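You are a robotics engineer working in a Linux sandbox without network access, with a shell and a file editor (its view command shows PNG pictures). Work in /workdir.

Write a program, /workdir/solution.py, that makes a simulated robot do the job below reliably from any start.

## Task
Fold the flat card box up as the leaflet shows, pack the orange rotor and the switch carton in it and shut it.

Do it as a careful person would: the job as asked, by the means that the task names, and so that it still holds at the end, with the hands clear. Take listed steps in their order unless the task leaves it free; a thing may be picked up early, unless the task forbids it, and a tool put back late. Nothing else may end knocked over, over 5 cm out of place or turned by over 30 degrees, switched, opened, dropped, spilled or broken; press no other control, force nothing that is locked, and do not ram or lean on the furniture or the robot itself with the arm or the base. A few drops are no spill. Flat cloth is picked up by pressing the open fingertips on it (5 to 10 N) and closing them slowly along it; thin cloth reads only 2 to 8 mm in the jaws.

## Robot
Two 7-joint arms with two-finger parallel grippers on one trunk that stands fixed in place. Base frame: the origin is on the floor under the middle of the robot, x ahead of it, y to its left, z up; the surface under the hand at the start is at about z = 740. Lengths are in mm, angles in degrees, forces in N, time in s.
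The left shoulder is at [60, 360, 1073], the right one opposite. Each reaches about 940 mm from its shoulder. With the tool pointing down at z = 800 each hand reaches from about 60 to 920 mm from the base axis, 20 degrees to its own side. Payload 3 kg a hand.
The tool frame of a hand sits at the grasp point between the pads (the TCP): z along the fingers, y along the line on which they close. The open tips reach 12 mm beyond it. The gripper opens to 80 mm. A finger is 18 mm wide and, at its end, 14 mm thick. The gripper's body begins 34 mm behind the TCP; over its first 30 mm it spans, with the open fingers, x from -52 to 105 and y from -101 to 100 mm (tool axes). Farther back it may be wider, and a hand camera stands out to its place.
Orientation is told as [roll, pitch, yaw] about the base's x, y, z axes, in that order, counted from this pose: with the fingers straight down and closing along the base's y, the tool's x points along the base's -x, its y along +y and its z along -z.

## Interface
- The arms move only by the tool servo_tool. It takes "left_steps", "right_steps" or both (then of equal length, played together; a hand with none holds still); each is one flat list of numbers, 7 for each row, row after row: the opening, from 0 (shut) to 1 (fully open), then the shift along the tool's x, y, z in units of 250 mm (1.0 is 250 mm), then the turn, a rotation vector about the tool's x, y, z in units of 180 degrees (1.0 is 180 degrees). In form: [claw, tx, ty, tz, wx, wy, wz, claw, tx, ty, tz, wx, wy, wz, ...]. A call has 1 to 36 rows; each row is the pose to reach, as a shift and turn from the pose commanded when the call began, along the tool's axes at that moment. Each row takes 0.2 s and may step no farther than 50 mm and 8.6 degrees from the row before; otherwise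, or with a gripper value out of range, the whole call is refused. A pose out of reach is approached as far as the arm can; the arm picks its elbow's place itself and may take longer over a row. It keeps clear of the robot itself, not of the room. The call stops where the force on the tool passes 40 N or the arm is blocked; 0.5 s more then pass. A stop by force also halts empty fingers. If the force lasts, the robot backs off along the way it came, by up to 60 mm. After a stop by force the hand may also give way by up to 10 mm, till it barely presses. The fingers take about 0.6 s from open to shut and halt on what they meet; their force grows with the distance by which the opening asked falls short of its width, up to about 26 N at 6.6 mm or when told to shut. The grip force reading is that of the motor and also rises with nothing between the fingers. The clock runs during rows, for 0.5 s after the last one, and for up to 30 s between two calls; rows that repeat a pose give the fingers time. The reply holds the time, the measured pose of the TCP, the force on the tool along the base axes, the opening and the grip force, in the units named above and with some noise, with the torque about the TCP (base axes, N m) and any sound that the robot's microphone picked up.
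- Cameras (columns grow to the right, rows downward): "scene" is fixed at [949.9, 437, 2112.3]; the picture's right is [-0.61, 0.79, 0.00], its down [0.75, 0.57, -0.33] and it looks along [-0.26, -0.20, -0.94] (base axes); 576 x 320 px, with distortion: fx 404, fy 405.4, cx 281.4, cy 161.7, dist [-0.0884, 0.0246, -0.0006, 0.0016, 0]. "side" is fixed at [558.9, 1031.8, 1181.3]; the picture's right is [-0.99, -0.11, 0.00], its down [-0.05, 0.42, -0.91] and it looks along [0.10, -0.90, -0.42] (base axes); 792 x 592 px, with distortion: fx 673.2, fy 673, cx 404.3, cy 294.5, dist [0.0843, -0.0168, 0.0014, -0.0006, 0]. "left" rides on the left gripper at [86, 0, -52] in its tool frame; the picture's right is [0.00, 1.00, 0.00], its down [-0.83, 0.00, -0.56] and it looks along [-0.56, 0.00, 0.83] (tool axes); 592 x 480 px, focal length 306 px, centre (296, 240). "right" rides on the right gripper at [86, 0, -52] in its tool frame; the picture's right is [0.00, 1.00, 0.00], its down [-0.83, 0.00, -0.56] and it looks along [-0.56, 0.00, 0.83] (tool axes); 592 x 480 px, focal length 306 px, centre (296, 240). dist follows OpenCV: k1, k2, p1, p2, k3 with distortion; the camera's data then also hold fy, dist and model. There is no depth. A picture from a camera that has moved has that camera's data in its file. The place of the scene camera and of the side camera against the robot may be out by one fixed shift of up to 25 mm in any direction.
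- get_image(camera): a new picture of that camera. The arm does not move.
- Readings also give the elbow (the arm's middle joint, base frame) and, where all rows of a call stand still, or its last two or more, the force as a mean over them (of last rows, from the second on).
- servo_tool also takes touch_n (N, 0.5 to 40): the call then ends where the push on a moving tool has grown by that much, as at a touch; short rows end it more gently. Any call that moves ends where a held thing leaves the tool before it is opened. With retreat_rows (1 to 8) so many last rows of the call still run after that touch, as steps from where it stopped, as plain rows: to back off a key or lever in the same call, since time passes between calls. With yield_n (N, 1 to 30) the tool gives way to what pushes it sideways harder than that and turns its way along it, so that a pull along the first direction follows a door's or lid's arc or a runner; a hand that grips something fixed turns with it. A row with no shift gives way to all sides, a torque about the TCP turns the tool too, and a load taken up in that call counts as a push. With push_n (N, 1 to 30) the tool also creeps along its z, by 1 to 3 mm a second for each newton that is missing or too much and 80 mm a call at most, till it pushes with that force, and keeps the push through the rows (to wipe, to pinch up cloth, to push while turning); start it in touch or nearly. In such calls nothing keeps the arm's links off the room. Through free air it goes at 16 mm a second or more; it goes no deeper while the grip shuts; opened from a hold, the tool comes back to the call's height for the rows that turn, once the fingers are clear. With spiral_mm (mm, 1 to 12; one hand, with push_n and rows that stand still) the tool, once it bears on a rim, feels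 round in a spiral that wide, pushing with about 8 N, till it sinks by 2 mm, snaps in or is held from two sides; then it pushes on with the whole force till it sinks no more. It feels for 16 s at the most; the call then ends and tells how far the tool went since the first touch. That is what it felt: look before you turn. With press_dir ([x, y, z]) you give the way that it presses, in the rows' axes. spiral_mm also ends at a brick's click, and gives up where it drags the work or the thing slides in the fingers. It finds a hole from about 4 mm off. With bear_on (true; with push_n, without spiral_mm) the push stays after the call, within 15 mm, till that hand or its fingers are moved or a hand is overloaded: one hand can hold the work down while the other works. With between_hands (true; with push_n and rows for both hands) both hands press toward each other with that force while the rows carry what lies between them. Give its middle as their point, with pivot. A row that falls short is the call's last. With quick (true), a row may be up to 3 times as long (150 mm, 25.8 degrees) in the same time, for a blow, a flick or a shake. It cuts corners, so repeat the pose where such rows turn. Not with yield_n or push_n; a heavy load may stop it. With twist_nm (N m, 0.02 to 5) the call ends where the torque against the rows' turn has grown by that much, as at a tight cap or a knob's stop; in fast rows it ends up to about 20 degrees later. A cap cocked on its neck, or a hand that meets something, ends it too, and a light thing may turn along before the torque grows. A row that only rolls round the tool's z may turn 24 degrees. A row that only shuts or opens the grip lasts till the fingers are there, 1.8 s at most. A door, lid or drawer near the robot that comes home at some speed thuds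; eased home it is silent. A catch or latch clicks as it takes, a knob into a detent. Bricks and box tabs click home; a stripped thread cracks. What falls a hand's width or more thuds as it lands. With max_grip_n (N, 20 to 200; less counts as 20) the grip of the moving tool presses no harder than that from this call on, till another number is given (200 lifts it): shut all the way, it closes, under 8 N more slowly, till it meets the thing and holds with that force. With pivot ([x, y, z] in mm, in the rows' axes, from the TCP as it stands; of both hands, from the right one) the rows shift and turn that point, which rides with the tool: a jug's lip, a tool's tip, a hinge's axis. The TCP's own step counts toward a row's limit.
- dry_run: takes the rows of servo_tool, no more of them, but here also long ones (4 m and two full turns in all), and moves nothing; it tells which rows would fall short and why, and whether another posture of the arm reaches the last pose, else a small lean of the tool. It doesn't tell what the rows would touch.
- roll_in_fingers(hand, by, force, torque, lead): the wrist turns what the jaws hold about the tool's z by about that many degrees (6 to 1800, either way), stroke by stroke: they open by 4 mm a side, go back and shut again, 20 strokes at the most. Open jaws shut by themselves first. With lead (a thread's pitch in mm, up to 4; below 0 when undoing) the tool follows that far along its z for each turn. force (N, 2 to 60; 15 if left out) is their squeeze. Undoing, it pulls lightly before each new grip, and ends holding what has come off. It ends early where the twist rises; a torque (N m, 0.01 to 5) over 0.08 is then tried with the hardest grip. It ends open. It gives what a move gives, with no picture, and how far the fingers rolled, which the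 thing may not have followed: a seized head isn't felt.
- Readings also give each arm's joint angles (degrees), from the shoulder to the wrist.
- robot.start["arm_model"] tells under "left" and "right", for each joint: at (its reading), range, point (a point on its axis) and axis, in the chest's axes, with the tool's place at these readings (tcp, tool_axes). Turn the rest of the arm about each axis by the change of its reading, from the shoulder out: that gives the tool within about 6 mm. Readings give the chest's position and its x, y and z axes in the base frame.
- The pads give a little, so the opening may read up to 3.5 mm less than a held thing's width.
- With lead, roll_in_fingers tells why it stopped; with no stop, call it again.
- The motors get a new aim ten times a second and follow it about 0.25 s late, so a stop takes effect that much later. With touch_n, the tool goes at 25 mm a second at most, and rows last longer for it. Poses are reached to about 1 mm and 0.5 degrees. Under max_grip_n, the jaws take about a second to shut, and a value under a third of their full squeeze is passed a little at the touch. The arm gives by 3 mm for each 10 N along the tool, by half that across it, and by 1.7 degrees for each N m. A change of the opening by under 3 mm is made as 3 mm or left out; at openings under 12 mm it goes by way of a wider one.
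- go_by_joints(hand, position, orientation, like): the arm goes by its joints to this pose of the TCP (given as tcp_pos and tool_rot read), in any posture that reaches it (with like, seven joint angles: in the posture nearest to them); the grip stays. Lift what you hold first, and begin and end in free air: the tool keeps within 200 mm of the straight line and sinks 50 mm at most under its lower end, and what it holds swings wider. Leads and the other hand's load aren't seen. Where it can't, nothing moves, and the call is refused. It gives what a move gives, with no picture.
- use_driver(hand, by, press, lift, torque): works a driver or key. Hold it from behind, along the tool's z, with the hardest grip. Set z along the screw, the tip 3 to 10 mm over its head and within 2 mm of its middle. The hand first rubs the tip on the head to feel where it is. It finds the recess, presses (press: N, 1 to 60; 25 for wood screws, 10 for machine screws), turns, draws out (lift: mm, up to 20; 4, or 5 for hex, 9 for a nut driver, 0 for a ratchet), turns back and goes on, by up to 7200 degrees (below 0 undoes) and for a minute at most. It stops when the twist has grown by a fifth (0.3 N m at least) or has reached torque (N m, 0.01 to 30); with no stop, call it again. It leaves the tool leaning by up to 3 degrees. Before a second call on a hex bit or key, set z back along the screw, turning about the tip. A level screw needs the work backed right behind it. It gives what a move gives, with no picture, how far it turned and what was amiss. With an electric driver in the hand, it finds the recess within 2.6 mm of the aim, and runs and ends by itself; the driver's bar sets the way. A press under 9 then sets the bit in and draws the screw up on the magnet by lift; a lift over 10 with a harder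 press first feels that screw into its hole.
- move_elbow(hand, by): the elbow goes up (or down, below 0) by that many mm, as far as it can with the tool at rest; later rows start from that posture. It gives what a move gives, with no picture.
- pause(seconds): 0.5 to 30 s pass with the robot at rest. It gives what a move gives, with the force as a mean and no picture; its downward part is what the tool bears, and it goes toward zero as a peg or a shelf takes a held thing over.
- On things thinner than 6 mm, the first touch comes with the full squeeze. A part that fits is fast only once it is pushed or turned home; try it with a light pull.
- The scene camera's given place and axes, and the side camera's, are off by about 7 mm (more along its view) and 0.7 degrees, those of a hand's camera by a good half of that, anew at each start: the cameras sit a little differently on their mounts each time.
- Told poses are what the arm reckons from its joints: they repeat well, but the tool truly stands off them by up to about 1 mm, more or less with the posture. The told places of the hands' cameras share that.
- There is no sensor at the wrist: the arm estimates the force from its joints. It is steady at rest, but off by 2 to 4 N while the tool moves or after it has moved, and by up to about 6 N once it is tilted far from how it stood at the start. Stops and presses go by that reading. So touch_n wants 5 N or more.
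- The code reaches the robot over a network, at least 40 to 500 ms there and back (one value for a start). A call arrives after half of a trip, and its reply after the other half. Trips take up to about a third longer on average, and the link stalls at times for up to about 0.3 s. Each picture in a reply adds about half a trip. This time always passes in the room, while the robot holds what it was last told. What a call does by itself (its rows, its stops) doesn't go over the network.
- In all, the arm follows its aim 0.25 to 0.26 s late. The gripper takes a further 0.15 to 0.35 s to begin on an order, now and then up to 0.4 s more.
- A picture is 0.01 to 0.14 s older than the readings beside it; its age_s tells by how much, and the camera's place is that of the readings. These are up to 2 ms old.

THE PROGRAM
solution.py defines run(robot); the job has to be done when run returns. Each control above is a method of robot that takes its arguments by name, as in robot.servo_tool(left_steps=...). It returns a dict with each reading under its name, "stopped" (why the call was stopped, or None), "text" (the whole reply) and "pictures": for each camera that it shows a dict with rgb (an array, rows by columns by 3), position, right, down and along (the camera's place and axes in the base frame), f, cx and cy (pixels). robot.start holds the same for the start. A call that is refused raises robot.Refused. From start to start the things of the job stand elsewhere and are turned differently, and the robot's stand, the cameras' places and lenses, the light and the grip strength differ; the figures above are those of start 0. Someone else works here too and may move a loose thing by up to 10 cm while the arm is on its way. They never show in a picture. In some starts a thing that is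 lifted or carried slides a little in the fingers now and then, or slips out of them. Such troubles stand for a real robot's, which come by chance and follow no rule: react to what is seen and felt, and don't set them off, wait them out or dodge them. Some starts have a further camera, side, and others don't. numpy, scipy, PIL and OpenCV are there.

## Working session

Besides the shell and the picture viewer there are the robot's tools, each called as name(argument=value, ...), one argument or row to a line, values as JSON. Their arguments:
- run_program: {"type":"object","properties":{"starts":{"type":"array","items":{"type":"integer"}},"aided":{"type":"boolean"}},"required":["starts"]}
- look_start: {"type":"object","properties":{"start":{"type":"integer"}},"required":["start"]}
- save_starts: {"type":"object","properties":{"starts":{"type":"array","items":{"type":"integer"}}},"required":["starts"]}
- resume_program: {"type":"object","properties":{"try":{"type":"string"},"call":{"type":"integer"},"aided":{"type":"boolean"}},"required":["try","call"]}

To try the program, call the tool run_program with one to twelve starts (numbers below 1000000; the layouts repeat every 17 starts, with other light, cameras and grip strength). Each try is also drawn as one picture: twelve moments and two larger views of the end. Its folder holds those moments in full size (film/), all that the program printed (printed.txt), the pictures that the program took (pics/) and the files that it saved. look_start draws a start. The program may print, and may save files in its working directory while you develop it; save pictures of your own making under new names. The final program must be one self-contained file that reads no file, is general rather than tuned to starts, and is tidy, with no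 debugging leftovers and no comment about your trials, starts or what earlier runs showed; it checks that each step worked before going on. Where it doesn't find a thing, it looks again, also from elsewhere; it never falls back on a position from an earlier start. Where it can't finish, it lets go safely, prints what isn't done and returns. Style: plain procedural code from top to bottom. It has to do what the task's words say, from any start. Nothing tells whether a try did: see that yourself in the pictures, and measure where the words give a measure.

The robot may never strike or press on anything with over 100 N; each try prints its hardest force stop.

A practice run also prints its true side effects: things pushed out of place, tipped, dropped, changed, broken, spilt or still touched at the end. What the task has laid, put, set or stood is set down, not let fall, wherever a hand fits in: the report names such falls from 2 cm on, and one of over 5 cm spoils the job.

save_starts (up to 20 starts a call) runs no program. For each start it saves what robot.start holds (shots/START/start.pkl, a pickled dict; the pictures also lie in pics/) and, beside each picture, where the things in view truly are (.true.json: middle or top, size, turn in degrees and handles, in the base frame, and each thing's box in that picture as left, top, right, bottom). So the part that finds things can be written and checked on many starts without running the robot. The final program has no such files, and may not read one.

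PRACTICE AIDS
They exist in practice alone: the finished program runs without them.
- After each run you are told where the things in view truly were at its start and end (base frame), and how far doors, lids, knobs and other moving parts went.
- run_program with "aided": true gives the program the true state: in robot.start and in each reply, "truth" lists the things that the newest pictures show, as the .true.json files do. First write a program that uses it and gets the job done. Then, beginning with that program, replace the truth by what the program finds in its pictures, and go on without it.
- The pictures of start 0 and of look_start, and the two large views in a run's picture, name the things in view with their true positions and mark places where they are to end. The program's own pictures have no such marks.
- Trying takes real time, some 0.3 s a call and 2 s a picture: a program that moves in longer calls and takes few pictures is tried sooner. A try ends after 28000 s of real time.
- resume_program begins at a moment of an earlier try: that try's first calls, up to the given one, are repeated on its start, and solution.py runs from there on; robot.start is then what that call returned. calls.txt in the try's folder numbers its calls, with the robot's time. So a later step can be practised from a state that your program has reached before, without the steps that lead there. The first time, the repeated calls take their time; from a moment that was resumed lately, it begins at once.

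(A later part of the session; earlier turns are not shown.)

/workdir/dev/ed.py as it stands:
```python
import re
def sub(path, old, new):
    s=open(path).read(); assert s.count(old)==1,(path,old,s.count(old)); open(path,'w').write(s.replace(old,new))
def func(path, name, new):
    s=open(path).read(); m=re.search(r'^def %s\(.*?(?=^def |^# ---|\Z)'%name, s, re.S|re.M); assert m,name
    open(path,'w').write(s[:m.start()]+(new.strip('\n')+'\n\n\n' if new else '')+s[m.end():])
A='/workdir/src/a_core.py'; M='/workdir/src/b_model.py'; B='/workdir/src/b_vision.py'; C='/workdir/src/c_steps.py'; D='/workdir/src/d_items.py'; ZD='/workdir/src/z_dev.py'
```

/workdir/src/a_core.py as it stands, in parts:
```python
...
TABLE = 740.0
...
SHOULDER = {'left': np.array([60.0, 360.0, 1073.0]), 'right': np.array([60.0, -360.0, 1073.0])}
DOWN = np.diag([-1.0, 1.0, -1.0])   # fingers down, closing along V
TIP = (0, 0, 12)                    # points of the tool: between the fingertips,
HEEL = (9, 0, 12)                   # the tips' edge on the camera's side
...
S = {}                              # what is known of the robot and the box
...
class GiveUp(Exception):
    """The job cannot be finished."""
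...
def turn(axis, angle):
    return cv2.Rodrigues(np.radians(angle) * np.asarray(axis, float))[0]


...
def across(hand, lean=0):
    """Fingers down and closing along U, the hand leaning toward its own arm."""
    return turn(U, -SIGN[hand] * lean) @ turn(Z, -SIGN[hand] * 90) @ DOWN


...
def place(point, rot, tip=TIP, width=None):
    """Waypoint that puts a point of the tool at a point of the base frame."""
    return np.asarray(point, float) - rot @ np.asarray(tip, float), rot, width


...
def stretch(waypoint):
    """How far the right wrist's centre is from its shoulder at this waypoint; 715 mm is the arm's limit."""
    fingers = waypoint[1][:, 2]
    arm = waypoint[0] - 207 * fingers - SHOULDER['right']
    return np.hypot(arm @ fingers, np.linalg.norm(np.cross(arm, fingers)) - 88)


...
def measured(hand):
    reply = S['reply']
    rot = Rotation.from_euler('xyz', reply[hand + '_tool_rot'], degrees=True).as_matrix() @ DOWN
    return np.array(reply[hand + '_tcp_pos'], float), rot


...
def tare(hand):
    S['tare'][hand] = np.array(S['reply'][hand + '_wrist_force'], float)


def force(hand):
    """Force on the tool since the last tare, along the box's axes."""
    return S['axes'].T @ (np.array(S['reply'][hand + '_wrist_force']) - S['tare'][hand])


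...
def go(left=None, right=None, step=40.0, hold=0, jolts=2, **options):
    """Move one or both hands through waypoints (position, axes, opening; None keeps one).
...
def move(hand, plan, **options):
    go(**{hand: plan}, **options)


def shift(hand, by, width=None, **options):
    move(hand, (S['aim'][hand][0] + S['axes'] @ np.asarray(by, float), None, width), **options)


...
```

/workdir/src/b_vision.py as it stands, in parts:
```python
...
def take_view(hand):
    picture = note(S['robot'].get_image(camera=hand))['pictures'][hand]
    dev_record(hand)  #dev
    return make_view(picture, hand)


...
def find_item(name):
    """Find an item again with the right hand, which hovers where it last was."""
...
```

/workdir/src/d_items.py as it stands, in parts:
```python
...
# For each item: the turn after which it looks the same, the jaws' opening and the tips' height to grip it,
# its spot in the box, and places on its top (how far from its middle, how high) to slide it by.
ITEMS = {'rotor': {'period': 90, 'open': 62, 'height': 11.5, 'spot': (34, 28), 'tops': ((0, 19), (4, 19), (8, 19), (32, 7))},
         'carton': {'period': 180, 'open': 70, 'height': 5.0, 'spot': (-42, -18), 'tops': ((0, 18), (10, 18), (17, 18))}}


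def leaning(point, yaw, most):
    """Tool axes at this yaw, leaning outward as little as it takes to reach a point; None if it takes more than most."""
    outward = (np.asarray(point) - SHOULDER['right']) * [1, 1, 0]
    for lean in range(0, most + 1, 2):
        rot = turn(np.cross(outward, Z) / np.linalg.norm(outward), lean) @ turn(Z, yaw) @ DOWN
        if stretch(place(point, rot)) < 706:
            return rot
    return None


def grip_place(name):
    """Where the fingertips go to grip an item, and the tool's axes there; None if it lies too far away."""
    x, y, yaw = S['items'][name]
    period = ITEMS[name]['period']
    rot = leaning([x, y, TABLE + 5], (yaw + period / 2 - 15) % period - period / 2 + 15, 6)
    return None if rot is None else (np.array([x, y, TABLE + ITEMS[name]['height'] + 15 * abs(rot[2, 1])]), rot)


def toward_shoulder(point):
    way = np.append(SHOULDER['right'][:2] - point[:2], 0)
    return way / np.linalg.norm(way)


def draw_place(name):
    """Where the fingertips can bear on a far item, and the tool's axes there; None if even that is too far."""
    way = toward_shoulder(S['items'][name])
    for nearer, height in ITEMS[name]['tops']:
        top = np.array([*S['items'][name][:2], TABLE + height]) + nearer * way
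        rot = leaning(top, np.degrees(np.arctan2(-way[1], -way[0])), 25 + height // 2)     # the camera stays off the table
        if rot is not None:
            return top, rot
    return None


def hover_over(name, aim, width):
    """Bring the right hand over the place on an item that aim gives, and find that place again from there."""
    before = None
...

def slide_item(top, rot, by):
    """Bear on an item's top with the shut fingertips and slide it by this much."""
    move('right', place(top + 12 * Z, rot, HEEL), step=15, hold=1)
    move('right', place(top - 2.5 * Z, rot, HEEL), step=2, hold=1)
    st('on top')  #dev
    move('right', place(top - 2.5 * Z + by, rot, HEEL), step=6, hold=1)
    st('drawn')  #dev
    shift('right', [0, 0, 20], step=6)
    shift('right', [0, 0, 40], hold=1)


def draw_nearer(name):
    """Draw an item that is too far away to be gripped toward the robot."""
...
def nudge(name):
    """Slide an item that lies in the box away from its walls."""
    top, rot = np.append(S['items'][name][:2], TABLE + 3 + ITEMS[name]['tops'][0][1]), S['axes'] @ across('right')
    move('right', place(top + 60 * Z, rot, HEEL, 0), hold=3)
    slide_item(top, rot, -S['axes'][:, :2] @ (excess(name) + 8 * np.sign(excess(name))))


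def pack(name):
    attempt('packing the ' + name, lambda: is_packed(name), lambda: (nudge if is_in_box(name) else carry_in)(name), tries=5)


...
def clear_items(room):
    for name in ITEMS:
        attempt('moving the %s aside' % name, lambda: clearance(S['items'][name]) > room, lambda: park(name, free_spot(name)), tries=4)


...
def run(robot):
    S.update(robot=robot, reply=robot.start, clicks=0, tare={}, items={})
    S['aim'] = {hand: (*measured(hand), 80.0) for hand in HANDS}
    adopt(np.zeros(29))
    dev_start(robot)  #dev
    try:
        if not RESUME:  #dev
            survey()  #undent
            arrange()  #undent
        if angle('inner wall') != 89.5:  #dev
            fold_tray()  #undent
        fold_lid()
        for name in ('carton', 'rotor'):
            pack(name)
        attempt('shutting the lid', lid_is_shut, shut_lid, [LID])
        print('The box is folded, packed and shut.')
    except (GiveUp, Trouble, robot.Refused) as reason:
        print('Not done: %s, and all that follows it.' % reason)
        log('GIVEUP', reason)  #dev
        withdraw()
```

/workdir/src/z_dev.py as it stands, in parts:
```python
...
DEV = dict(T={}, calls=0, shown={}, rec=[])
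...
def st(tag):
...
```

```bash
cd /workdir; python3 - <<'E'
exec(open('dev/ed.py').read())
sub(D,"""# its spot in the box, and places on its top (how far from its middle, how high) to slide it by.
ITEMS = {'rotor': {'period': 90, 'open': 62, 'height': 11.5, 'spot': (34, 28), 'tops': ((0, 19), (4, 19), (8, 19), (32, 7))},
         'carton': {'period': 180, 'open': 70, 'height': 5.0, 'spot': (-42, -18), 'tops': ((0, 18), (10, 18), (17, 18))}}
""","""# its spot in the box, and places on its top (how far out, at what angle, how high) to slide it by.
ITEMS = {'rotor': {'period': 90, 'open': 62, 'height': 11.5, 'spot': (38, 40), 'tops': ((0, 0, 19), (33, 45, 6.5))},
         'carton': {'period': 180, 'open': 70, 'height': 5.0, 'spot': (-44, -20), 'tops': ((0, 0, 18), (14, 0, 18))}}
""")
func(D,'leaning','''
def leaning(point, yaw, most, tip=TIP):
    """Tool axes at this yaw, leaning outward as little as it takes to reach a point; None if it takes more than most."""
    for lean in range(0, most + 1, 2):
        rot = turn(np.cross(Z, toward_shoulder(point)), lean) @ turn(Z, yaw) @ DOWN
        if stretch(place(point, rot, tip)) < 706:
            return rot
    return None
''')
func(D,'toward_shoulder','')
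sub(D,"def leaning(","""def toward_shoulder(point):
    way = np.append(SHOULDER['right'][:2] - point[:2], 0)
    return way / np.linalg.norm(way)


def leaning(""")
func(D,'draw_place','''
def draw_place(name):
    """Where the fingertips can bear on a far item, and the tool's axes there; None if even that is too far."""
    x, y, yaw = S['items'][name]
    way = toward_shoulder([x, y])
    for radius, bearing, height in ITEMS[name]['tops']:
        outward = max((turn(Z, yaw + bearing + a) @ U for a in range(0, 360, 90)), key=way.dot)
        top = np.array([x, y, TABLE + height]) + radius * outward
        rot = leaning(top, np.degrees(np.arctan2(-way[1], -way[0])), int(25 + height / 2), HEEL)    # the camera stays off the table
        if rot is not None:
            return top, rot
    return None
''')
sub(D,"ITEMS[name]['tops'][0][1]","ITEMS[name]['tops'][0][2]")
sub(D,"for name in ('carton', 'rotor'):\n            pack(name)","for name in ITEMS:\n            pack(name)")
E
cat > src/extra.py <<'E'

def arrange():
    ITEMS['rotor']['tops'] = ITEMS['rotor']['tops'][1:]
    go(left=place([480, 330, TABLE + 240], across('left')))
    for k in range(3):
        t = DEV['T']['orange rotor']
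        hover_over('rotor', draw_place, 0)
        S['items']['rotor'][:2] = np.array(DEV['T']['orange rotor']['centre'][:2]) + [(0, 0), (-4, 3), (4, -3)][k]
        top, rot = draw_place('rotor')
        slide_item(top, rot, 55 * toward_shoulder(top))
        find_item('rotor'); u = DEV['T']['orange rotor']
        print(t['centre'], t['yaw'], '->', u['centre'], u['yaw'], 'lean %.0f' % np.degrees(np.arccos(-rot[2, 2])))
    raise GiveUp('x')
E
./mk vision; python3 - <<'E'
import numpy as np
o=np.array([1.,0,0]); Z=np.array([0,0,1.]); print(np.cross(o,Z), np.cross(Z,-o))
E
```

```text
[ 0. -1.  0.] [ 0. -1.  0.]
```

run_program(
  starts=[77,71,75],
  aided=true,
)

```text
start 77: the program ran to its end; ended at 43 s after 29 calls; force stops 1, the hardest at 70 N; side effects: none; picture: runs/100_start77/film.png
truly, at the start (base frame, mm): flat card box middle [655.0, -17.0, 741.0], turned -7.0 degrees; orange rotor middle [915.0, -151.0, 749.0], turned -81.0 degrees; flat card box inside top [655.0, -15.0, 743.0], turned -7.0 degrees; switch carton middle [570.0, -297.0, 749.0], turned 144.0 degrees; flat card box left back ear middle [550.0, 109.0, 741.0], turned to 0.0 degrees (shut 90.0, open 0.0); flat card box back wall middle [668.0, 96.0, 741.0], turned to -0.0 degrees (shut 90.0, open 0.0); flat card box left lid wing middle [574.0, 219.0, 741.0], turned to 0.0 degrees (shut 90.0, open 0.0); flat card box left front ear middle [525.0, -115.0, 741.0], turned to -0.0 degrees (shut 90.0, open 0.0); flat card box left side middle [537.0, -3.0, 741.0], turned to 0.0 degrees (shut 90.0, open 0.0); flat card box lid middle [680.0, 203.0, 741.0], turned to 0.0 degrees (shut 90.0, open 0.0); flat card box inner wall middle [635.0, -188.0, 741.0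], turned to -0.0 degrees (shut 90.0, open 0.0); flat card box wall top middle [639.0, -159.0, 741.0], turned to -0.0 degrees (shut 90.0, open 0.0); flat card box front wall middle [642.0, -129.0, 741.0], turned to -0.0 degrees (shut 90.0, open 0.0); flat card box right back ear middle [785.0, 82.0, 741.0], turned to 0.0 degrees (shut 90.0, open 0.0); flat card box right lid wing middle [787.0, 194.0, 741.0], turned to 0.0 degrees (shut 90.0, open 0.0); flat card box lid flap middle [692.0, 306.0, 741.0], turned to 0.0 degrees (shut 90.0, open 0.0)
truly, at the end (base frame, mm): flat card box middle [655.0, -17.0, 741.0], turned -7.0 degrees; orange rotor middle [906.0, -156.0, 749.0], turned -60.0 degrees; flat card box inside top [655.0, -15.0, 743.0], turned -7.0 degrees; switch carton middle [570.0, -297.0, 749.0], turned 144.0 degrees; flat card box right front ear middle [759.0, -142.0, 741.0], turned to -0.0 degrees (shut 90.0, open 0.0); flat card box right side middle [772.0, -30.0, 741.0], turned to 0.0 degrees (shut 90.0, open 0.0); flat card box front wall middle [642.0, -129.0, 741.0], turned to -0.0 degrees (shut 90.0, open 0.0); flat card box wall top middle [639.0, -159.0, 741.0], turned to -0.0 degrees (shut 90.0, open 0.0); flat card box left lid wing middle [574.0, 219.0, 741.0], turned to 0.0 degrees (shut 90.0, open 0.0); flat card box inner wall middle [635.0, -188.0, 741.0], turned to -0.0 degrees (shut 90.0, open 0.0); flat card box right back ear middle [785.0, 82.0, 741.0], turned to 0.0 degrees (shut 90.0, open 0.0); flat card box lid flap middle [692.0, 306.0, 741.0], turned to 0.0 degrees (shut 90.0, open 0.0); flat card box left back ear middle [550.0, 109.0, 741.0], turned to 0.0 degrees (shut 90.0, open 0.0); flat card box lid middle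 [680.0, 203.0, 741.0], turned to 0.0 degrees (shut 90.0, open 0.0); flat card box back wall middle [668.0, 96.0, 741.0], turned to -0.0 degrees (shut 90.0, open 0.0); flat card box left front ear middle [525.0, -115.0, 741.0], turned to -0.0 degrees (shut 90.0, open 0.0)
truly, parts that move: flat card box left back ear turns from 90 (shut) to 0 (open) degrees: 0 at the start, 0 to 0 on the way, 0 at the end; flat card box back wall turns from 90 (shut) to 0 (open) degrees: -0 at the start, -0 to -0 on the way, -0 at the end; flat card box left lid wing turns from 90 (shut) to 0 (open) degrees: 0 at the start, 0 to 0 on the way, 0 at the end; flat card box left front ear turns from 90 (shut) to 0 (open) degrees: -0 at the start, -0 to -0 on the way, -0 at the end; flat card box left side turns from 90 (shut) to 0 (open) degrees: 0 at the start, 0 to 0 on the way, 0 at the end; flat card box lid turns from 90 (shut) to 0 (open) degrees: 0 at the start, 0 to 0 on the way, 0 at the end; flat card box inner wall turns from 90 (shut) to 0 (open) degrees: -0 at the start, -0 to -0 on the way, -0 at the end; flat card box wall top turns from 90 (shut) to 0 (open) degrees: -0 at the start, -0 to -0 on the way, -0 at the end
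[915.0, -151.0, 749.0] -81.0 -> [912.0, -154.0, 749.0] -80.0 lean 24
[912.0, -154.0, 749.0] -80.0 -> [909.0, -156.0, 749.0] -79.0 lean 22
Not done: stopped in row 3 (right hand): the force on the tool passed its limit at 70 N, and all that follows it.

start 71: the program ran to its end; ended at 52 s after 32 calls; force stops 0; side effects: none; picture: runs/100_start71/film.png
truly, at the start (base frame, mm): flat card box middle [665.0, 265.0, 741.0], turned -4.0 degrees; orange rotor middle [864.0, -49.0, 749.0], turned -44.0 degrees; flat card box inside top [665.0, 267.0, 743.0], turned -4.0 degrees; switch carton middle [631.0, -104.0, 749.0], turned 140.0 degrees; flat card box left side middle [547.0, 274.0, 741.0], turned to 0.0 degrees (shut 90.0, open 0.0); flat card box left back ear middle [556.0, 387.0, 741.0], turned to 0.0 degrees (shut 90.0, open 0.0); flat card box left front ear middle [538.0, 162.0, 741.0], turned to -0.0 degrees (shut 90.0, open 0.0); flat card box back wall middle [673.0, 378.0, 741.0], turned to -0.0 degrees (shut 90.0, open 0.0); flat card box left lid wing middle [574.0, 498.0, 741.0], turned to 0.0 degrees (shut 90.0, open 0.0); flat card box front wall middle [656.0, 152.0, 741.0], turned to -0.0 degrees (shut 90.0, open 0.0); flat card box wall top middle [654.0, 123.0, 741.0], turned to -0.0 degrees (shut 90.0, open 0.0); flat card box inner wall middle [651.0, 93.0, 741.0], turned to -0.0 degrees (shut 90.0, open 0.0); flat card box lid middle [682.0, 486.0, 741.0], turned to 0.0 degrees (shut 90.0, open 0.0); flat card box right side middle [782.0, 256.0, 741.0], turned to 0.0 degrees (shut 90.0, open 0.0); flat card box right back ear middle [791.0, 369.0, 741.0], turned to 0.0 degrees (shut 90.0, open 0.0)
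truly, at the end (base frame, mm): flat card box middle [665.0, 265.0, 741.0], turned -4.0 degrees; orange rotor middle [857.0, -56.0, 749.0], turned -46.0 degrees; flat card box inside top [665.0, 267.0, 743.0], turned -4.0 degrees; switch carton middle [631.0, -104.0, 749.0], turned 140.0 degrees; flat card box left side middle [547.0, 274.0, 741.0], turned to 0.0 degrees (shut 90.0, open 0.0); flat card box left back ear middle [556.0, 387.0, 741.0], turned to 0.0 degrees (shut 90.0, open 0.0); flat card box inner wall middle [651.0, 93.0, 741.0], turned to -0.0 degrees (shut 90.0, open 0.0); flat card box right front ear middle [774.0, 144.0, 741.0], turned to -0.0 degrees (shut 90.0, open 0.0); flat card box wall top middle [654.0, 123.0, 741.0], turned to -0.0 degrees (shut 90.0, open 0.0); flat card box left front ear middle [538.0, 162.0, 741.0], turned to -0.0 degrees (shut 90.0, open 0.0); flat card box left lid wing middle [574.0, 498.0, 741.0], turned to 0.0 degrees (shut 90.0, open 0.0); flat card box back wall middle [673.0, 378.0, 741.0], turned to -0.0 degrees (shut 90.0, open 0.0); flat card box front wall middle [656.0, 152.0, 741.0], turned to -0.0 degrees (shut 90.0, open 0.0); flat card box lid middle [682.0, 486.0, 741.0], turned to 0.0 degrees (shut 90.0, open 0.0); flat card box right side middle [782.0, 256.0, 741.0], turned to 0.0 degrees (shut 90.0, open 0.0); flat card box right back ear middle [791.0, 369.0, 741.0], turned to 0.0 degrees (shut 90.0, open 0.0)
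truly, parts that move: flat card box left side turns from 90 (shut) to 0 (open) degrees: 0 at the start, 0 to 0 on the way, 0 at the end; flat card box left back ear turns from 90 (shut) to 0 (open) degrees: 0 at the start, 0 to 0 on the way, 0 at the end; flat card box left front ear turns from 90 (shut) to 0 (open) degrees: -0 at the start, -0 to -0 on the way, -0 at the end; flat card box back wall turns from 90 (shut) to 0 (open) degrees: -0 at the start, -0 to -0 on the way, -0 at the end; flat card box left lid wing turns from 90 (shut) to 0 (open) degrees: 0 at the start, 0 to 0 on the way, 0 at the end; flat card box front wall turns from 90 (shut) to 0 (open) degrees: -0 at the start, -0 to -0 on the way, -0 at the end; flat card box wall top turns from 90 (shut) to 0 (open) degrees: -0 at the start, -0 to -0 on the way, -0 at the end; flat card box inner wall turns from 90 (shut) to 0 (open) degrees: -0 at the start, -0 to -0 on the way, -0 at the end
[864.0, -49.0, 749.0] -44.0 -> [864.0, -50.0, 749.0] -45.0 lean 18
[864.0, -50.0, 749.0] -45.0 -> [864.0, -52.0, 749.0] -44.0 lean 18
[864.0, -52.0, 749.0] -44.0 -> [857.0, -56.0, 749.0] -46.0 lean 18
Not done: x, and all that follows it.

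start 75: the program ran to its end; ended at 55 s after 32 calls; force stops 0; side effects: none; picture: runs/100_start75/film.png
truly, at the start (base frame, mm): flat card box middle [670.0, 100.0, 741.0], turned 1.0 degrees; orange rotor middle [851.0, -262.0, 749.0], turned 47.0 degrees; flat card box inside top [670.0, 102.0, 743.0], turned 1.0 degrees; switch carton middle [685.0, -197.0, 749.0], turned -79.0 degrees; flat card box left back ear middle [551.0, 212.0, 741.0], turned to 0.0 degrees (shut 90.0, open 0.0); flat card box left side middle [552.0, 99.0, 741.0], turned to 0.0 degrees (shut 90.0, open 0.0); flat card box back wall middle [669.0, 214.0, 741.0], turned to -0.0 degrees (shut 90.0, open 0.0); flat card box left lid wing middle [560.0, 324.0, 741.0], turned to 0.0 degrees (shut 90.0, open 0.0); flat card box left front ear middle [554.0, -13.0, 741.0], turned to -0.0 degrees (shut 90.0, open 0.0); flat card box lid middle [668.0, 322.0, 741.0], turned to 0.0 degrees (shut 90.0, open 0.0); flat card box front wall middle [672.0, -13.0, 741.0], turned to -0.0 degrees (shut 90.0, open 0.0); flat card box right back ear middle [787.0, 214.0, 741.0], turned to 0.0 degrees (shut 90.0, open 0.0); flat card box wall top middle [672.0, -43.0, 741.0], turned to -0.0 degrees (shut 90.0, open 0.0); flat card box right side middle [788.0, 102.0, 741.0], turned to 0.0 degrees (shut 90.0, open 0.0); flat card box inner wall middle [672.0, -72.0, 741.0], turned to -0.0 degrees (shut 90.0, open 0.0); flat card box right lid wing middle [775.0, 326.0, 741.0], turned to 0.0 degrees (shut 90.0, open 0.0)
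truly, at the end (base frame, mm): flat card box middle [670.0, 100.0, 741.0], turned 1.0 degrees; orange rotor middle [692.0, -276.0, 749.0], turned 47.0 degrees; flat card box inside top [670.0, 102.0, 743.0], turned 1.0 degrees; switch carton middle [676.0, -192.0, 749.0], turned -89.0 degrees; flat card box left lid wing middle [560.0, 324.0, 741.0], turned to 0.0 degrees (shut 90.0, open 0.0); flat card box inner wall middle [672.0, -72.0, 741.0], turned to -0.0 degrees (shut 90.0, open 0.0); flat card box left back ear middle [551.0, 212.0, 741.0], turned to 0.0 degrees (shut 90.0, open 0.0); flat card box wall top middle [672.0, -43.0, 741.0], turned to -0.0 degrees (shut 90.0, open 0.0); flat card box lid middle [668.0, 322.0, 741.0], turned to 0.0 degrees (shut 90.0, open 0.0); flat card box lid flap middle [666.0, 425.0, 741.0], turned to 0.0 degrees (shut 90.0, open 0.0); flat card box front wall middle [672.0, -13.0, 741.0], turned to -0.0 degrees (shut 90.0, open 0.0); flat card box back wall middle [669.0, 214.0, 741.0], turned to -0.0 degrees (shut 90.0, open 0.0); flat card box left side middle [552.0, 99.0, 741.0], turned to 0.0 degrees (shut 90.0, open 0.0); flat card box right front ear middle [790.0, -11.0, 741.0], turned to -0.0 degrees (shut 90.0, open 0.0); flat card box left front ear middle [554.0, -13.0, 741.0], turned to -0.0 degrees (shut 90.0, open 0.0); flat card box right lid wing middle [775.0, 326.0, 741.0], turned to 0.0 degrees (shut 90.0, open 0.0)
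truly, parts that move: flat card box left back ear turns from 90 (shut) to 0 (open) degrees: 0 at the start, 0 to 0 on the way, 0 at the end; flat card box left side turns from 90 (shut) to 0 (open) degrees: 0 at the start, 0 to 0 on the way, 0 at the end; flat card box back wall turns from 90 (shut) to 0 (open) degrees: -0 at the start, -0 to -0 on the way, -0 at the end; flat card box left lid wing turns from 90 (shut) to 0 (open) degrees: 0 at the start, 0 to 0 on the way, 0 at the end; flat card box left front ear turns from 90 (shut) to 0 (open) degrees: -0 at the start, -0 to -0 on the way, -0 at the end; flat card box lid turns from 90 (shut) to 0 (open) degrees: 0 at the start, 0 to 0 on the way, 0 at the end; flat card box front wall turns from 90 (shut) to 0 (open) degrees: -0 at the start, -0 to -0 on the way, -0 at the end; flat card box right back ear turns from 90 (shut) to 0 (open) degrees: 0 at the start, 0 to 0 on the way, 0 at the end
[851.0, -262.0, 749.0] 47.0 -> [798.0, -267.0, 749.0] 47.0 lean 0
[798.0, -267.0, 749.0] 47.0 -> [744.0, -272.0, 749.0] 47.0 lean 0
[744.0, -272.0, 749.0] 47.0 -> [692.0, -276.0, 749.0] 47.0 lean 0
Not done: x, and all that follows it.
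```

```bash
cd /workdir; for d in runs/100_*; do grep -h "on top\|^drawn\|>>" $d/detail.txt | cut -c1-110; done
```

```text
on top #10 t=18 R 205 -322 16.4 F -5 -1 14 sw-1/-4 | -5 -3 y-4 
drawn #11 t=21 R 153 -347 6.8 F 0 1 0 sw-1/-5 | -5 -3 y-4 
on top #18 t=30 R 199 -321 7.6 F -1 -1 3 sw-1/-5 | -5 -3 y-4 
drawn #19 t=33 R 149 -344 6.3 F 1 1 1 sw-1/-4 | -5 -3 y-4 
on top #26 t=42 R 210 -328 17.1 F -4 -2 18 sw-1/-5 | -5 -3 y-4 
drawn #27 t=45 R 157 -351 6.7 F 0 0 2 sw-1/-4 | -5 -3 y-4 
on top #10 t=20 R 159 -391 18.8 F -5 -3 22 sw-0/16 | -4 -2 y1 
drawn #11 t=23 R 109 -395 19.0 F 12 1 19 sw-0/16 | -4 -2 y1 
on top #18 t=32 R 102 -392 18.9 F -6 0 24 sw-0/15 | -4 -2 y1 
drawn #19 t=36 R 52 -395 18.9 F 11 1 23 sw-0/13 | -4 -2 y1 
on top #26 t=45 R 55 -401 18.8 F -9 -4 27 sw-0/14 | -4 -2 y1 
drawn #27 t=48 R 6 -404 18.8 F 13 1 24 sw-0/12 | -4 -2 y1 
on top #10 t=16 R 251 -112 9.6 F 1 0 3 sw1/-3 | 1 -3 y-7 
drawn #11 t=19 R 200 -132 7.7 F 1 0 0 sw1/-2 | 1 -3 y-7 
on top #18 t=27 R 244 -114 8.2 F 3 1 3 sw1/-3 | 1 -3 y-7 
drawn #19 t=30 R 193 -133 7.3 F 2 0 1 sw1/-2 | 1 -3 y-7 
on top #26 t=38 R 252 -120 15.2 F 0 -1 10 sw1/-2 | 1 -3 y-7 
   >> stopped in row 3 (right hand): the force on the tool passed its limit at 70 N 
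```

```bash
cd /workdir; cat > src/extra.py <<'E'

def arrange():
    go(left=place([480, 330, TABLE + 240], across('left')))
    def truth():
        take_view('right'); return np.array([*DEV['T']['orange rotor']['centre'][:2], TABLE + 19.0])
    goal = np.array([915, -151, TABLE + 19.0]); way = toward_shoulder(goal)
    def axes(lean): return turn(np.cross(Z, way), lean) @ turn(Z, np.degrees(np.arctan2(-way[1], -way[0]))) @ DOWN
    move('right', place(goal + 50 * Z + 10 * way, axes(34), HEEL, 0), hold=2)
    for nearer, lean, depth in ((8, 34, 2.5), (8, 34, 5), (6, 34, 2.5), (6, 34, 5), (4, 34, 2.5), (4, 34, 5), (2, 38, 2.5), (2, 38, 5), (4, 40, 4), (0, 40, 4), (-2, 42, 4)):
        c = truth(); top = c + nearer * way; rot = axes(lean)
        try:
            move('right', place(top + 12 * Z, rot, HEEL), step=15, hold=2); tare('right')
            move('right', place(top - depth * Z, rot, HEEL), step=2, hold=2)
            p, R = measured('right'); h = p + R @ HEEL - c; f0 = S['axes'] @ force('right')
            move('right', place(top - depth * Z + 20 * way, rot, HEEL), step=3, hold=2); f1 = S['axes'] @ force('right')
            shift('right', [0, 0, 30], step=8, hold=1)
        except Trouble as t:
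            print(nearer, lean, depth, str(t)[:70]); shift('right', [0, 0, 30], step=8, hold=1); continue
        d = truth()
        print(nearer, lean, depth, 'from', c[0], 'heel %.1f %.1f' % (h @ way, h[2]), 'F', f0.round(), f1.round(), 'moved %.0f' % ((d - c) @ way))
        if (d - goal) @ way > 3:
            rot = axes(38); back = goal - d
            move('right', place(d + 3 * way + 12 * Z, rot, HEEL), step=15, hold=1)
            move('right', place(d + 3 * way - 3 * Z, rot, HEEL), step=2, hold=1)
            move('right', place(goal + 2 * way - 3 * Z, rot, HEEL), step=3, hold=1)
            shift('right', [0, 0, 30], step=8, hold=1)
    raise GiveUp('x')
E
./mk vision
```

```text
(no output)
```

run_program(
  starts=[77],
  aided=true,
)

```text
start 77: the program ran to its end; ended at 189 s after 119 calls; force stops 0; side effects: none; picture: runs/101_start77/film.png
truly, at the start (base frame, mm): flat card box middle [655.0, -17.0, 741.0], turned -7.0 degrees; orange rotor middle [915.0, -151.0, 749.0], turned -81.0 degrees; flat card box inside top [655.0, -15.0, 743.0], turned -7.0 degrees; switch carton middle [570.0, -297.0, 749.0], turned 144.0 degrees; flat card box left back ear middle [550.0, 109.0, 741.0], turned to 0.0 degrees (shut 90.0, open 0.0); flat card box back wall middle [668.0, 96.0, 741.0], turned to -0.0 degrees (shut 90.0, open 0.0); flat card box left lid wing middle [574.0, 219.0, 741.0], turned to 0.0 degrees (shut 90.0, open 0.0); flat card box left front ear middle [525.0, -115.0, 741.0], turned to -0.0 degrees (shut 90.0, open 0.0); flat card box left side middle [537.0, -3.0, 741.0], turned to 0.0 degrees (shut 90.0, open 0.0); flat card box lid middle [680.0, 203.0, 741.0], turned to 0.0 degrees (shut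 90.0, open 0.0); flat card box inner wall middle [635.0, -188.0, 741.0], turned to -0.0 degrees (shut 90.0, open 0.0); flat card box wall top middle [639.0, -159.0, 741.0], turned to -0.0 degrees (shut 90.0, open 0.0); flat card box front wall middle [642.0, -129.0, 741.0], turned to -0.0 degrees (shut 90.0, open 0.0); flat card box right back ear middle [785.0, 82.0, 741.0], turned to 0.0 degrees (shut 90.0, open 0.0); flat card box right lid wing middle [787.0, 194.0, 741.0], turned to 0.0 degrees (shut 90.0, open 0.0); flat card box lid flap middle [692.0, 306.0, 741.0], turned to 0.0 degrees (shut 90.0, open 0.0)
truly, at the end (base frame, mm): flat card box middle [655.0, -17.0, 741.0], turned -7.0 degrees; orange rotor middle [915.0, -152.0, 749.0], turned -81.0 degrees; flat card box inside top [655.0, -15.0, 743.0], turned -7.0 degrees; switch carton middle [570.0, -297.0, 749.0], turned 144.0 degrees; flat card box right front ear middle [759.0, -142.0, 741.0], turned to -0.0 degrees (shut 90.0, open 0.0); flat card box right side middle [772.0, -30.0, 741.0], turned to 0.0 degrees (shut 90.0, open 0.0); flat card box left lid wing middle [574.0, 219.0, 741.0], turned to 0.0 degrees (shut 90.0, open 0.0); flat card box right back ear middle [785.0, 82.0, 741.0], turned to 0.0 degrees (shut 90.0, open 0.0); flat card box front wall middle [642.0, -129.0, 741.0], turned to -0.0 degrees (shut 90.0, open 0.0); flat card box wall top middle [639.0, -159.0, 741.0], turned to -0.0 degrees (shut 90.0, open 0.0); flat card box inner wall middle [635.0, -188.0, 741.0], turned to -0.0 degrees (shut 90.0, open 0.0); flat card box lid flap middle [692.0, 306.0, 741.0], turned to 0.0 degrees (shut 90.0, open 0.0); flat card box left back ear middle [550.0, 109.0, 741.0],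 turned to 0.0 degrees (shut 90.0, open 0.0); flat card box lid middle [680.0, 203.0, 741.0], turned to 0.0 degrees (shut 90.0, open 0.0); leaflet middle [1033.0, 202.0, 873.0], turned -102.0 degrees; flat card box back wall middle [668.0, 96.0, 741.0], turned to -0.0 degrees (shut 90.0, open 0.0)
truly, parts that move: flat card box left back ear turns from 90 (shut) to 0 (open) degrees: 0 at the start, 0 to 0 on the way, 0 at the end; flat card box back wall turns from 90 (shut) to 0 (open) degrees: -0 at the start, -0 to -0 on the way, -0 at the end; flat card box left lid wing turns from 90 (shut) to 0 (open) degrees: 0 at the start, 0 to 0 on the way, 0 at the end; flat card box left front ear turns from 90 (shut) to 0 (open) degrees: -0 at the start, -0 to -0 on the way, -0 at the end; flat card box left side turns from 90 (shut) to 0 (open) degrees: 0 at the start, 0 to 0 on the way, 0 at the end; flat card box lid turns from 90 (shut) to 0 (open) degrees: 0 at the start, 0 to 0 on the way, 0 at the end; flat card box inner wall turns from 90 (shut) to 0 (open) degrees: -0 at the start, -0 to -0 on the way, -0 at the end; flat card box wall top turns from 90 (shut) to 0 (open) degrees: -0 at the start, -0 to -0 on the way, -0 at the end
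8 34 2.5 from 915.0 heel 8.3 -1.4 F [0. 2. 1.] [1. 2. 2.] moved 16
8 34 5 from 913.0 heel 7.5 -1.3 F [-0.  2.  6.] [4. 3. 6.] moved 20
6 34 2.5 from 915.0 heel 5.9 -1.5 F [-1. -1.  4.] [-1.  2.  4.] moved 15
6 34 5 from 915.0 heel 5.6 -1.5 F [-2. -0.  5.] [0. 1. 3.] moved 19
4 34 2.5 from 914.0 heel 3.7 -1.1 F [ 2. -0.  2.] [4. 1. 2.] moved 16
4 34 5 from 914.0 heel 3.3 -1.3 F [ 0. -0.  3.] [-1. -2.  6.] moved 20
2 38 2.5 from 915.0 heel 1.8 -1.5 F [-0. -0.  2.] [-1.  1.  4.] moved 22
2 38 5 from 915.0 heel 1.3 -1.4 F [ 1. -1.  2.] [ 2. -0.  4.] moved 19
4 40 4 from 914.0 heel 3.1 -1.4 F [0. 1. 3.] [ 2. -0.  4.] moved 18
0 40 4 from 915.0 heel -0.3 -1.5 F [ 1. -3.  5.] [ 1. -1.  4.] moved 20
-2 42 4 from 914.0 heel -3.0 -1.4 F [2. 1. 4.] [2. 0. 3.] moved 18
Not done: x, and all that follows it.
```

```bash
cd /workdir; python3 - <<'E'
exec(open('dev/ed.py').read())
sub(D,"""# its spot in the box, and places on its top (how far out, at what angle, how high) to slide it by.
ITEMS = {'rotor': {'period': 90, 'open': 62, 'height': 11.5, 'spot': (38, 40), 'tops': ((0, 0, 19), (33, 45, 6.5))},
         'carton': {'period': 180, 'open': 70, 'height': 5.0, 'spot': (-44, -20), 'tops': ((0, 0, 18), (14, 0, 18))}}
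""","""# its spot in the box, the height of its top, and how far from the middle of that it can be slid by.
ITEMS = {'rotor': {'period': 90, 'open': 62, 'height': 11.5, 'spot': (38, 40), 'top': 19, 'radius': 9},
         'carton': {'period': 180, 'open': 70, 'height': 5.0, 'spot': (-44, -20), 'top': 18, 'radius': 18}}
""")
func(D,'draw_place','''
def draw_place(name):
    """Where the fingertips can bear on a far item, and the tool's axes there; None if even that is too far."""
    way = toward_shoulder(S['items'][name])
    for nearer in range(-2, ITEMS[name]['radius'] + 1):
        top = np.array([*S['items'][name][:2], TABLE + ITEMS[name]['top']]) + nearer * way
        rot = leaning(top, np.degrees(np.arctan2(-way[1], -way[0])), 42, HEEL)      # any more, and the camera meets the table
        if rot is not None:
            return top, rot
    return None
''')
func(D,'slide_item','''
def slide_item(top, rot, by):
    """Bear on an item's top with the shut fingertips and slide it by this much."""
    pressed = top - (2.5 + 3 * np.linalg.norm(rot[:2, 2])) * Z      # the arm gives more when it leans out
    move('right', place(top + 12 * Z, rot, HEEL), step=15, hold=1)
    move('right', place(pressed, rot, HEEL), step=2, hold=1)
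    st('on top')  #dev
    move('right', place(pressed + by, rot, HEEL), step=6, hold=1)
    st('drawn')  #dev
    shift('right', [0, 0, 20], step=6)
    shift('right', [0, 0, 40], hold=1)
''')
sub(D,"ITEMS[name]['tops'][0][2]","ITEMS[name]['top']")
E
cat > src/extra.py <<'E'

def fold_tray():
    for k in range(3):
        t = DEV['T']['orange rotor']
        if grip_place('rotor'): break
        top, rot = hover_over('rotor', draw_place, 0); e = S['items']['rotor'][:2] - t['centre'][:2]
        slide_item(top, rot, 55 * toward_shoulder(top))
        find_item('rotor'); u = DEV['T']['orange rotor']
        print(t['centre'], '->', u['centre'], 'err', e, 'lean %.0f' % np.degrees(np.arccos(-rot[2, 2])))
    raise GiveUp('x')
E
./mk vision
```

```text
(no output)
```

run_program(
  starts=[77,43,26],
  aided=true,
)

```text
start 77: the program ran to its end; ended at 84 s after 55 calls; force stops 0; side effects: none; picture: runs/102_start77/film.png
truly, at the start (base frame, mm): flat card box middle [655.0, -17.0, 741.0], turned -7.0 degrees; orange rotor middle [915.0, -151.0, 749.0], turned -81.0 degrees; flat card box inside top [655.0, -15.0, 743.0], turned -7.0 degrees; switch carton middle [570.0, -297.0, 749.0], turned 144.0 degrees; flat card box left back ear middle [550.0, 109.0, 741.0], turned to 0.0 degrees (shut 90.0, open 0.0); flat card box back wall middle [668.0, 96.0, 741.0], turned to -0.0 degrees (shut 90.0, open 0.0); flat card box left lid wing middle [574.0, 219.0, 741.0], turned to 0.0 degrees (shut 90.0, open 0.0); flat card box left front ear middle [525.0, -115.0, 741.0], turned to -0.0 degrees (shut 90.0, open 0.0); flat card box left side middle [537.0, -3.0, 741.0], turned to 0.0 degrees (shut 90.0, open 0.0); flat card box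 lid middle [680.0, 203.0, 741.0], turned to 0.0 degrees (shut 90.0, open 0.0); flat card box inner wall middle [635.0, -188.0, 741.0], turned to -0.0 degrees (shut 90.0, open 0.0); flat card box wall top middle [639.0, -159.0, 741.0], turned to -0.0 degrees (shut 90.0, open 0.0); flat card box front wall middle [642.0, -129.0, 741.0], turned to -0.0 degrees (shut 90.0, open 0.0); flat card box right back ear middle [785.0, 82.0, 741.0], turned to 0.0 degrees (shut 90.0, open 0.0); flat card box right lid wing middle [787.0, 194.0, 741.0], turned to 0.0 degrees (shut 90.0, open 0.0); flat card box lid flap middle [692.0, 306.0, 741.0], turned to 0.0 degrees (shut 90.0, open 0.0)
truly, at the end (base frame, mm): flat card box middle [603.0, 146.0, 742.0], turned -2.0 degrees; orange rotor middle [813.0, -176.0, 749.0], turned -81.0 degrees; flat card box inside top [603.0, 148.0, 743.0], turned -2.0 degrees; switch carton middle [570.0, -297.0, 749.0], turned 144.0 degrees; flat card box lid middle [609.0, 367.0, 741.0], turned to 0.0 degrees (shut 90.0, open 0.0); flat card box lid flap middle [613.0, 470.0, 742.0], turned to 0.0 degrees (shut 90.0, open 0.0); flat card box left lid wing middle [502.0, 374.0, 742.0], turned to 0.0 degrees (shut 90.0, open 0.0); flat card box right lid wing middle [717.0, 367.0, 742.0], turned to 0.0 degrees (shut 90.0, open 0.0); flat card box right front ear middle [717.0, 30.0, 742.0], turned to 0.0 degrees (shut 90.0, open 0.0); flat card box back wall middle [606.0, 259.0, 742.0], turned to -0.0 degrees (shut 90.0, open 0.0); flat card box inner wall middle [597.0, -27.0, 741.0], turned to 0.0 degrees (shut 90.0, open 0.0); flat card box left back ear middle [488.0, 262.0, 742.0], turned to 0.0 degrees (shut 90.0, open 0.0); flat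 card box right back ear middle [724.0, 255.0, 742.0], turned to 0.0 degrees (shut 90.0, open 0.0); flat card box wall top middle [598.0, 3.0, 742.0], turned to -0.0 degrees (shut 90.0, open 0.0); flat card box front wall middle [599.0, 33.0, 742.0], turned to 0.0 degrees (shut 90.0, open 0.0); flat card box right side middle [721.0, 142.0, 742.0], turned to 0.0 degrees (shut 90.0, open 0.0)
truly, parts that move: flat card box left back ear turns from 90 (shut) to 0 (open) degrees: 0 at the start, 0 to 0 on the way, 0 at the end; flat card box back wall turns from 90 (shut) to 0 (open) degrees: -0 at the start, -0 to -0 on the way, -0 at the end; flat card box left lid wing turns from 90 (shut) to 0 (open) degrees: 0 at the start, 0 to 0 on the way, 0 at the end; flat card box left front ear turns from 90 (shut) to 0 (open) degrees: -0 at the start, -0 to -0 on the way, 0 at the end; flat card box left side turns from 90 (shut) to 0 (open) degrees: 0 at the start, 0 to 0 on the way, 0 at the end; flat card box lid turns from 90 (shut) to 0 (open) degrees: 0 at the start, 0 to 0 on the way, 0 at the end; flat card box inner wall turns from 90 (shut) to 0 (open) degrees: -0 at the start, -0 to 0.1 on the way, 0 at the end; flat card box wall top turns from 90 (shut) to 0 (open) degrees: -0 at the start, -0 to -0 on the way, -0 at the end
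[915.0, -151.0, 749.0] -> [866.0, -163.0, 749.0] err [-3.1  1.2] lean 42
[866.0, -163.0, 749.0] -> [813.0, -176.0, 749.0] err [-2.7  0.9] lean 16
Not done: x, and all that follows it.

start 43: the program ran to its end; ended at 118 s after 69 calls; force stops 0; side effects: none; picture: runs/102_start43/film.png
truly, at the start (base frame, mm): flat card box middle [655.0, -17.0, 741.0], turned -7.0 degrees; orange rotor middle [915.0, -151.0, 749.0], turned -81.0 degrees; flat card box inside top [655.0, -15.0, 743.0], turned -7.0 degrees; switch carton middle [570.0, -297.0, 749.0], turned 144.0 degrees; flat card box left back ear middle [550.0, 109.0, 741.0], turned to 0.0 degrees (shut 90.0, open 0.0); flat card box left lid wing middle [574.0, 219.0, 741.0], turned to 0.0 degrees (shut 90.0, open 0.0); flat card box left side middle [537.0, -3.0, 741.0], turned to 0.0 degrees (shut 90.0, open 0.0); flat card box left front ear middle [525.0, -115.0, 741.0], turned to -0.0 degrees (shut 90.0, open 0.0); flat card box back wall middle [668.0, 96.0, 741.0], turned to -0.0 degrees (shut 90.0, open 0.0); flat card box lid middle [680.0, 203.0, 741.0], turned to 0.0 degrees (shut 90.0, open 0.0); flat card box inner wall middle [635.0, -188.0, 741.0], turned to -0.0 degrees (shut 90.0, open 0.0); flat card box wall top middle [639.0, -159.0, 741.0], turned to -0.0 degrees (shut 90.0, open 0.0); flat card box front wall middle [642.0, -129.0, 741.0], turned to -0.0 degrees (shut 90.0, open 0.0); flat card box lid flap middle [692.0, 306.0, 741.0], turned to 0.0 degrees (shut 90.0, open 0.0); flat card box right back ear middle [785.0, 82.0, 741.0], turned to 0.0 degrees (shut 90.0, open 0.0); flat card box right lid wing middle [787.0, 194.0, 741.0], turned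 to 0.0 degrees (shut 90.0, open 0.0)
truly, at the end (base frame, mm): flat card box middle [595.0, 143.0, 742.0], turned 0.0 degrees; orange rotor middle [810.0, -177.0, 749.0], turned -78.0 degrees; flat card box inside top [595.0, 145.0, 743.0], turned 0.0 degrees; switch carton middle [570.0, -297.0, 749.0], turned 144.0 degrees; flat card box lid middle [596.0, 365.0, 741.0], turned to 0.0 degrees (shut 90.0, open 0.0); flat card box lid flap middle [596.0, 468.0, 742.0], turned to 0.0 degrees (shut 90.0, open 0.0); flat card box left lid wing middle [488.0, 368.0, 742.0], turned to 0.1 degrees (shut 90.0, open 0.0); flat card box right lid wing middle [703.0, 368.0, 742.0], turned to 0.0 degrees (shut 90.0, open 0.0); flat card box right front ear middle [713.0, 31.0, 742.0], turned to 0.0 degrees (shut 90.0, open 0.0); flat card box back wall middle [595.0, 257.0, 742.0], turned to -0.0 degrees (shut 90.0, open 0.0); flat card box inner wall middle [595.0, -29.0, 741.0], turned to 0.0 degrees (shut 90.0, open 0.0); flat card box left back ear middle [477.0, 256.0, 742.0], turned to 0.0 degrees (shut 90.0, open 0.0); flat card box right back ear middle [713.0, 256.0, 742.0], turned to 0.0 degrees (shut 90.0, open 0.0); flat card box wall top middle [595.0, 0.0, 742.0], turned to -0.0 degrees (shut 90.0, open 0.0); flat card box front wall middle [595.0, 30.0, 742.0], turned to 0.0 degrees (shut 90.0, open 0.0); flat card box right side middle [714.0, 143.0, 742.0], turned to 0.0 degrees (shut 90.0, open 0.0)
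truly, parts that move: flat card box left back ear turns from 90 (shut) to 0 (open) degrees: 0 at the start, 0 to 0 on the way, 0 at the end; flat card box left lid wing turns from 90 (shut) to 0 (open) degrees: 0 at the start, 0 to 0.1 on the way, 0.1 at the end; flat card box left side turns from 90 (shut) to 0 (open) degrees: 0 at the start, 0 to 0 on the way, 0 at the end; flat card box left front ear turns from 90 (shut) to 0 (open) degrees: -0 at the start, -0 to -0 on the way, 0 at the end; flat card box back wall turns from 90 (shut) to 0 (open) degrees: -0 at the start, -0 to -0 on the way, -0 at the end; flat card box lid turns from 90 (shut) to 0 (open) degrees: 0 at the start, 0 to 0 on the way, 0 at the end; flat card box inner wall turns from 90 (shut) to 0 (open) degrees: -0 at the start, -0 to 0.1 on the way, 0 at the end; flat card box wall top turns from 90 (shut) to 0 (open) degrees: -0 at the start, -0.1 to -0 on the way, -0 at the end
[915.0, -151.0, 749.0] -> [862.0, -164.0, 749.0] err [-1.   0.5] lean 42
[862.0, -164.0, 749.0] -> [810.0, -177.0, 749.0] err [ 0.1 -0.2] lean 16
Not done: x, and all that follows it.

start 26: the program ran to its end; ended at 86 s after 55 calls; force stops 0; side effects: none; picture: runs/102_start26/film.png
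truly, at the start (base frame, mm): flat card box middle [655.0, -17.0, 741.0], turned -7.0 degrees; orange rotor middle [915.0, -151.0, 749.0], turned -81.0 degrees; flat card box inside top [655.0, -15.0, 743.0], turned -7.0 degrees; switch carton middle [570.0, -297.0, 749.0], turned 144.0 degrees; flat card box left back ear middle [550.0, 109.0, 741.0], turned to 0.0 degrees (shut 90.0, open 0.0); flat card box back wall middle [668.0, 96.0, 741.0], turned to -0.0 degrees (shut 90.0, open 0.0); flat card box left lid wing middle [574.0, 219.0, 741.0], turned to 0.0 degrees (shut 90.0, open 0.0); flat card box lid middle [680.0, 203.0, 741.0], turned to 0.0 degrees (shut 90.0, open 0.0); flat card box left side middle [537.0, -3.0, 741.0], turned to 0.0 degrees (shut 90.0, open 0.0); flat card box right back ear middle [785.0, 82.0, 741.0], turned to 0.0 degrees (shut 90.0, open 0.0); flat card box lid flap middle [692.0, 306.0, 741.0], turned to 0.0 degrees (shut 90.0, open 0.0); flat card box right lid wing middle [787.0, 194.0, 741.0], turned to 0.0 degrees (shut 90.0, open 0.0); flat card box right side middle [772.0, -30.0, 741.0], turned to 0.0 degrees (shut 90.0, open 0.0); flat card box left front ear middle [525.0, -115.0, 741.0], turned to -0.0 degrees (shut 90.0, open 0.0); flat card box front wall middle [642.0, -129.0, 741.0], turned to -0.0 degrees (shut 90.0, open 0.0); flat card box wall top middle [639.0, -159.0, 741.0], turned to -0.0 degrees (shut 90.0, open 0.0)
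truly, at the end (base frame, mm): flat card box middle [600.0, 148.0, 742.0], turned -1.0 degrees; orange rotor middle [811.0, -177.0, 749.0], turned -80.0 degrees; flat card box inside top [600.0, 150.0, 743.0], turned -1.0 degrees; switch carton middle [570.0, -297.0, 749.0], turned 144.0 degrees; flat card box lid middle [603.0, 370.0, 741.0], turned to 0.0 degrees (shut 90.0, open 0.0); flat card box lid flap middle [605.0, 473.0, 742.0], turned to 0.0 degrees (shut 90.0, open 0.0); flat card box left lid wing middle [496.0, 375.0, 742.0], turned to 0.0 degrees (shut 90.0, open 0.0); flat card box right lid wing middle [711.0, 371.0, 742.0], turned to 0.0 degrees (shut 90.0, open 0.0); flat card box right front ear middle [716.0, 34.0, 742.0], turned to 0.0 degrees (shut 90.0, open 0.0); flat card box back wall middle [602.0, 262.0, 741.0], turned to -0.0 degrees (shut 90.0, open 0.0); flat card box inner wall middle [597.0, -24.0, 741.0], turned to 0.0 degrees (shut 90.0, open 0.0); flat card box left back ear middle [484.0, 263.0, 742.0], turned to 0.0 degrees (shut 90.0, open 0.0); flat card box right back ear middle [720.0, 259.0, 742.0], turned to 0.0 degrees (shut 90.0, open 0.0); flat card box wall top middle [597.0, 5.0, 742.0], turned to -0.0 degrees (shut 90.0, open 0.0); flat card box front wall middle [598.0, 35.0, 742.0], turned to 0.0 degrees (shut 90.0, open 0.0); flat card box right side middle [718.0, 146.0, 742.0], turned to 0.0 degrees (shut 90.0, open 0.0)
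truly, parts that move: flat card box left back ear turns from 90 (shut) to 0 (open) degrees: 0 at the start, 0 to 0 on the way, 0 at the end; flat card box back wall turns from 90 (shut) to 0 (open) degrees: -0 at the start, -0 to -0 on the way, -0 at the end; flat card box left lid wing turns from 90 (shut) to 0 (open) degrees: 0 at the start, 0 to 0 on the way, 0 at the end; flat card box lid turns from 90 (shut) to 0 (open) degrees: 0 at the start, 0 to 0 on the way, 0 at the end; flat card box left side turns from 90 (shut) to 0 (open) degrees: 0 at the start, 0 to 0 on the way, 0 at the end; flat card box right back ear turns from 90 (shut) to 0 (open) degrees: 0 at the start, 0 to 0 on the way, 0 at the end; flat card box lid flap turns from 90 (shut) to 0 (open) degrees: 0 at the start, 0 to 0 on the way, 0 at the end; flat card box right lid wing turns from 90 (shut) to 0 (open) degrees: 0 at the start, 0 to 0 on the way, 0 at the end
[915.0, -151.0, 749.0] -> [863.0, -164.0, 749.0] err [-1.3  0.4] lean 42
[863.0, -164.0, 749.0] -> [811.0, -177.0, 749.0] err [-1.1  0.3] lean 16
Not done: x, and all that follows it.
```

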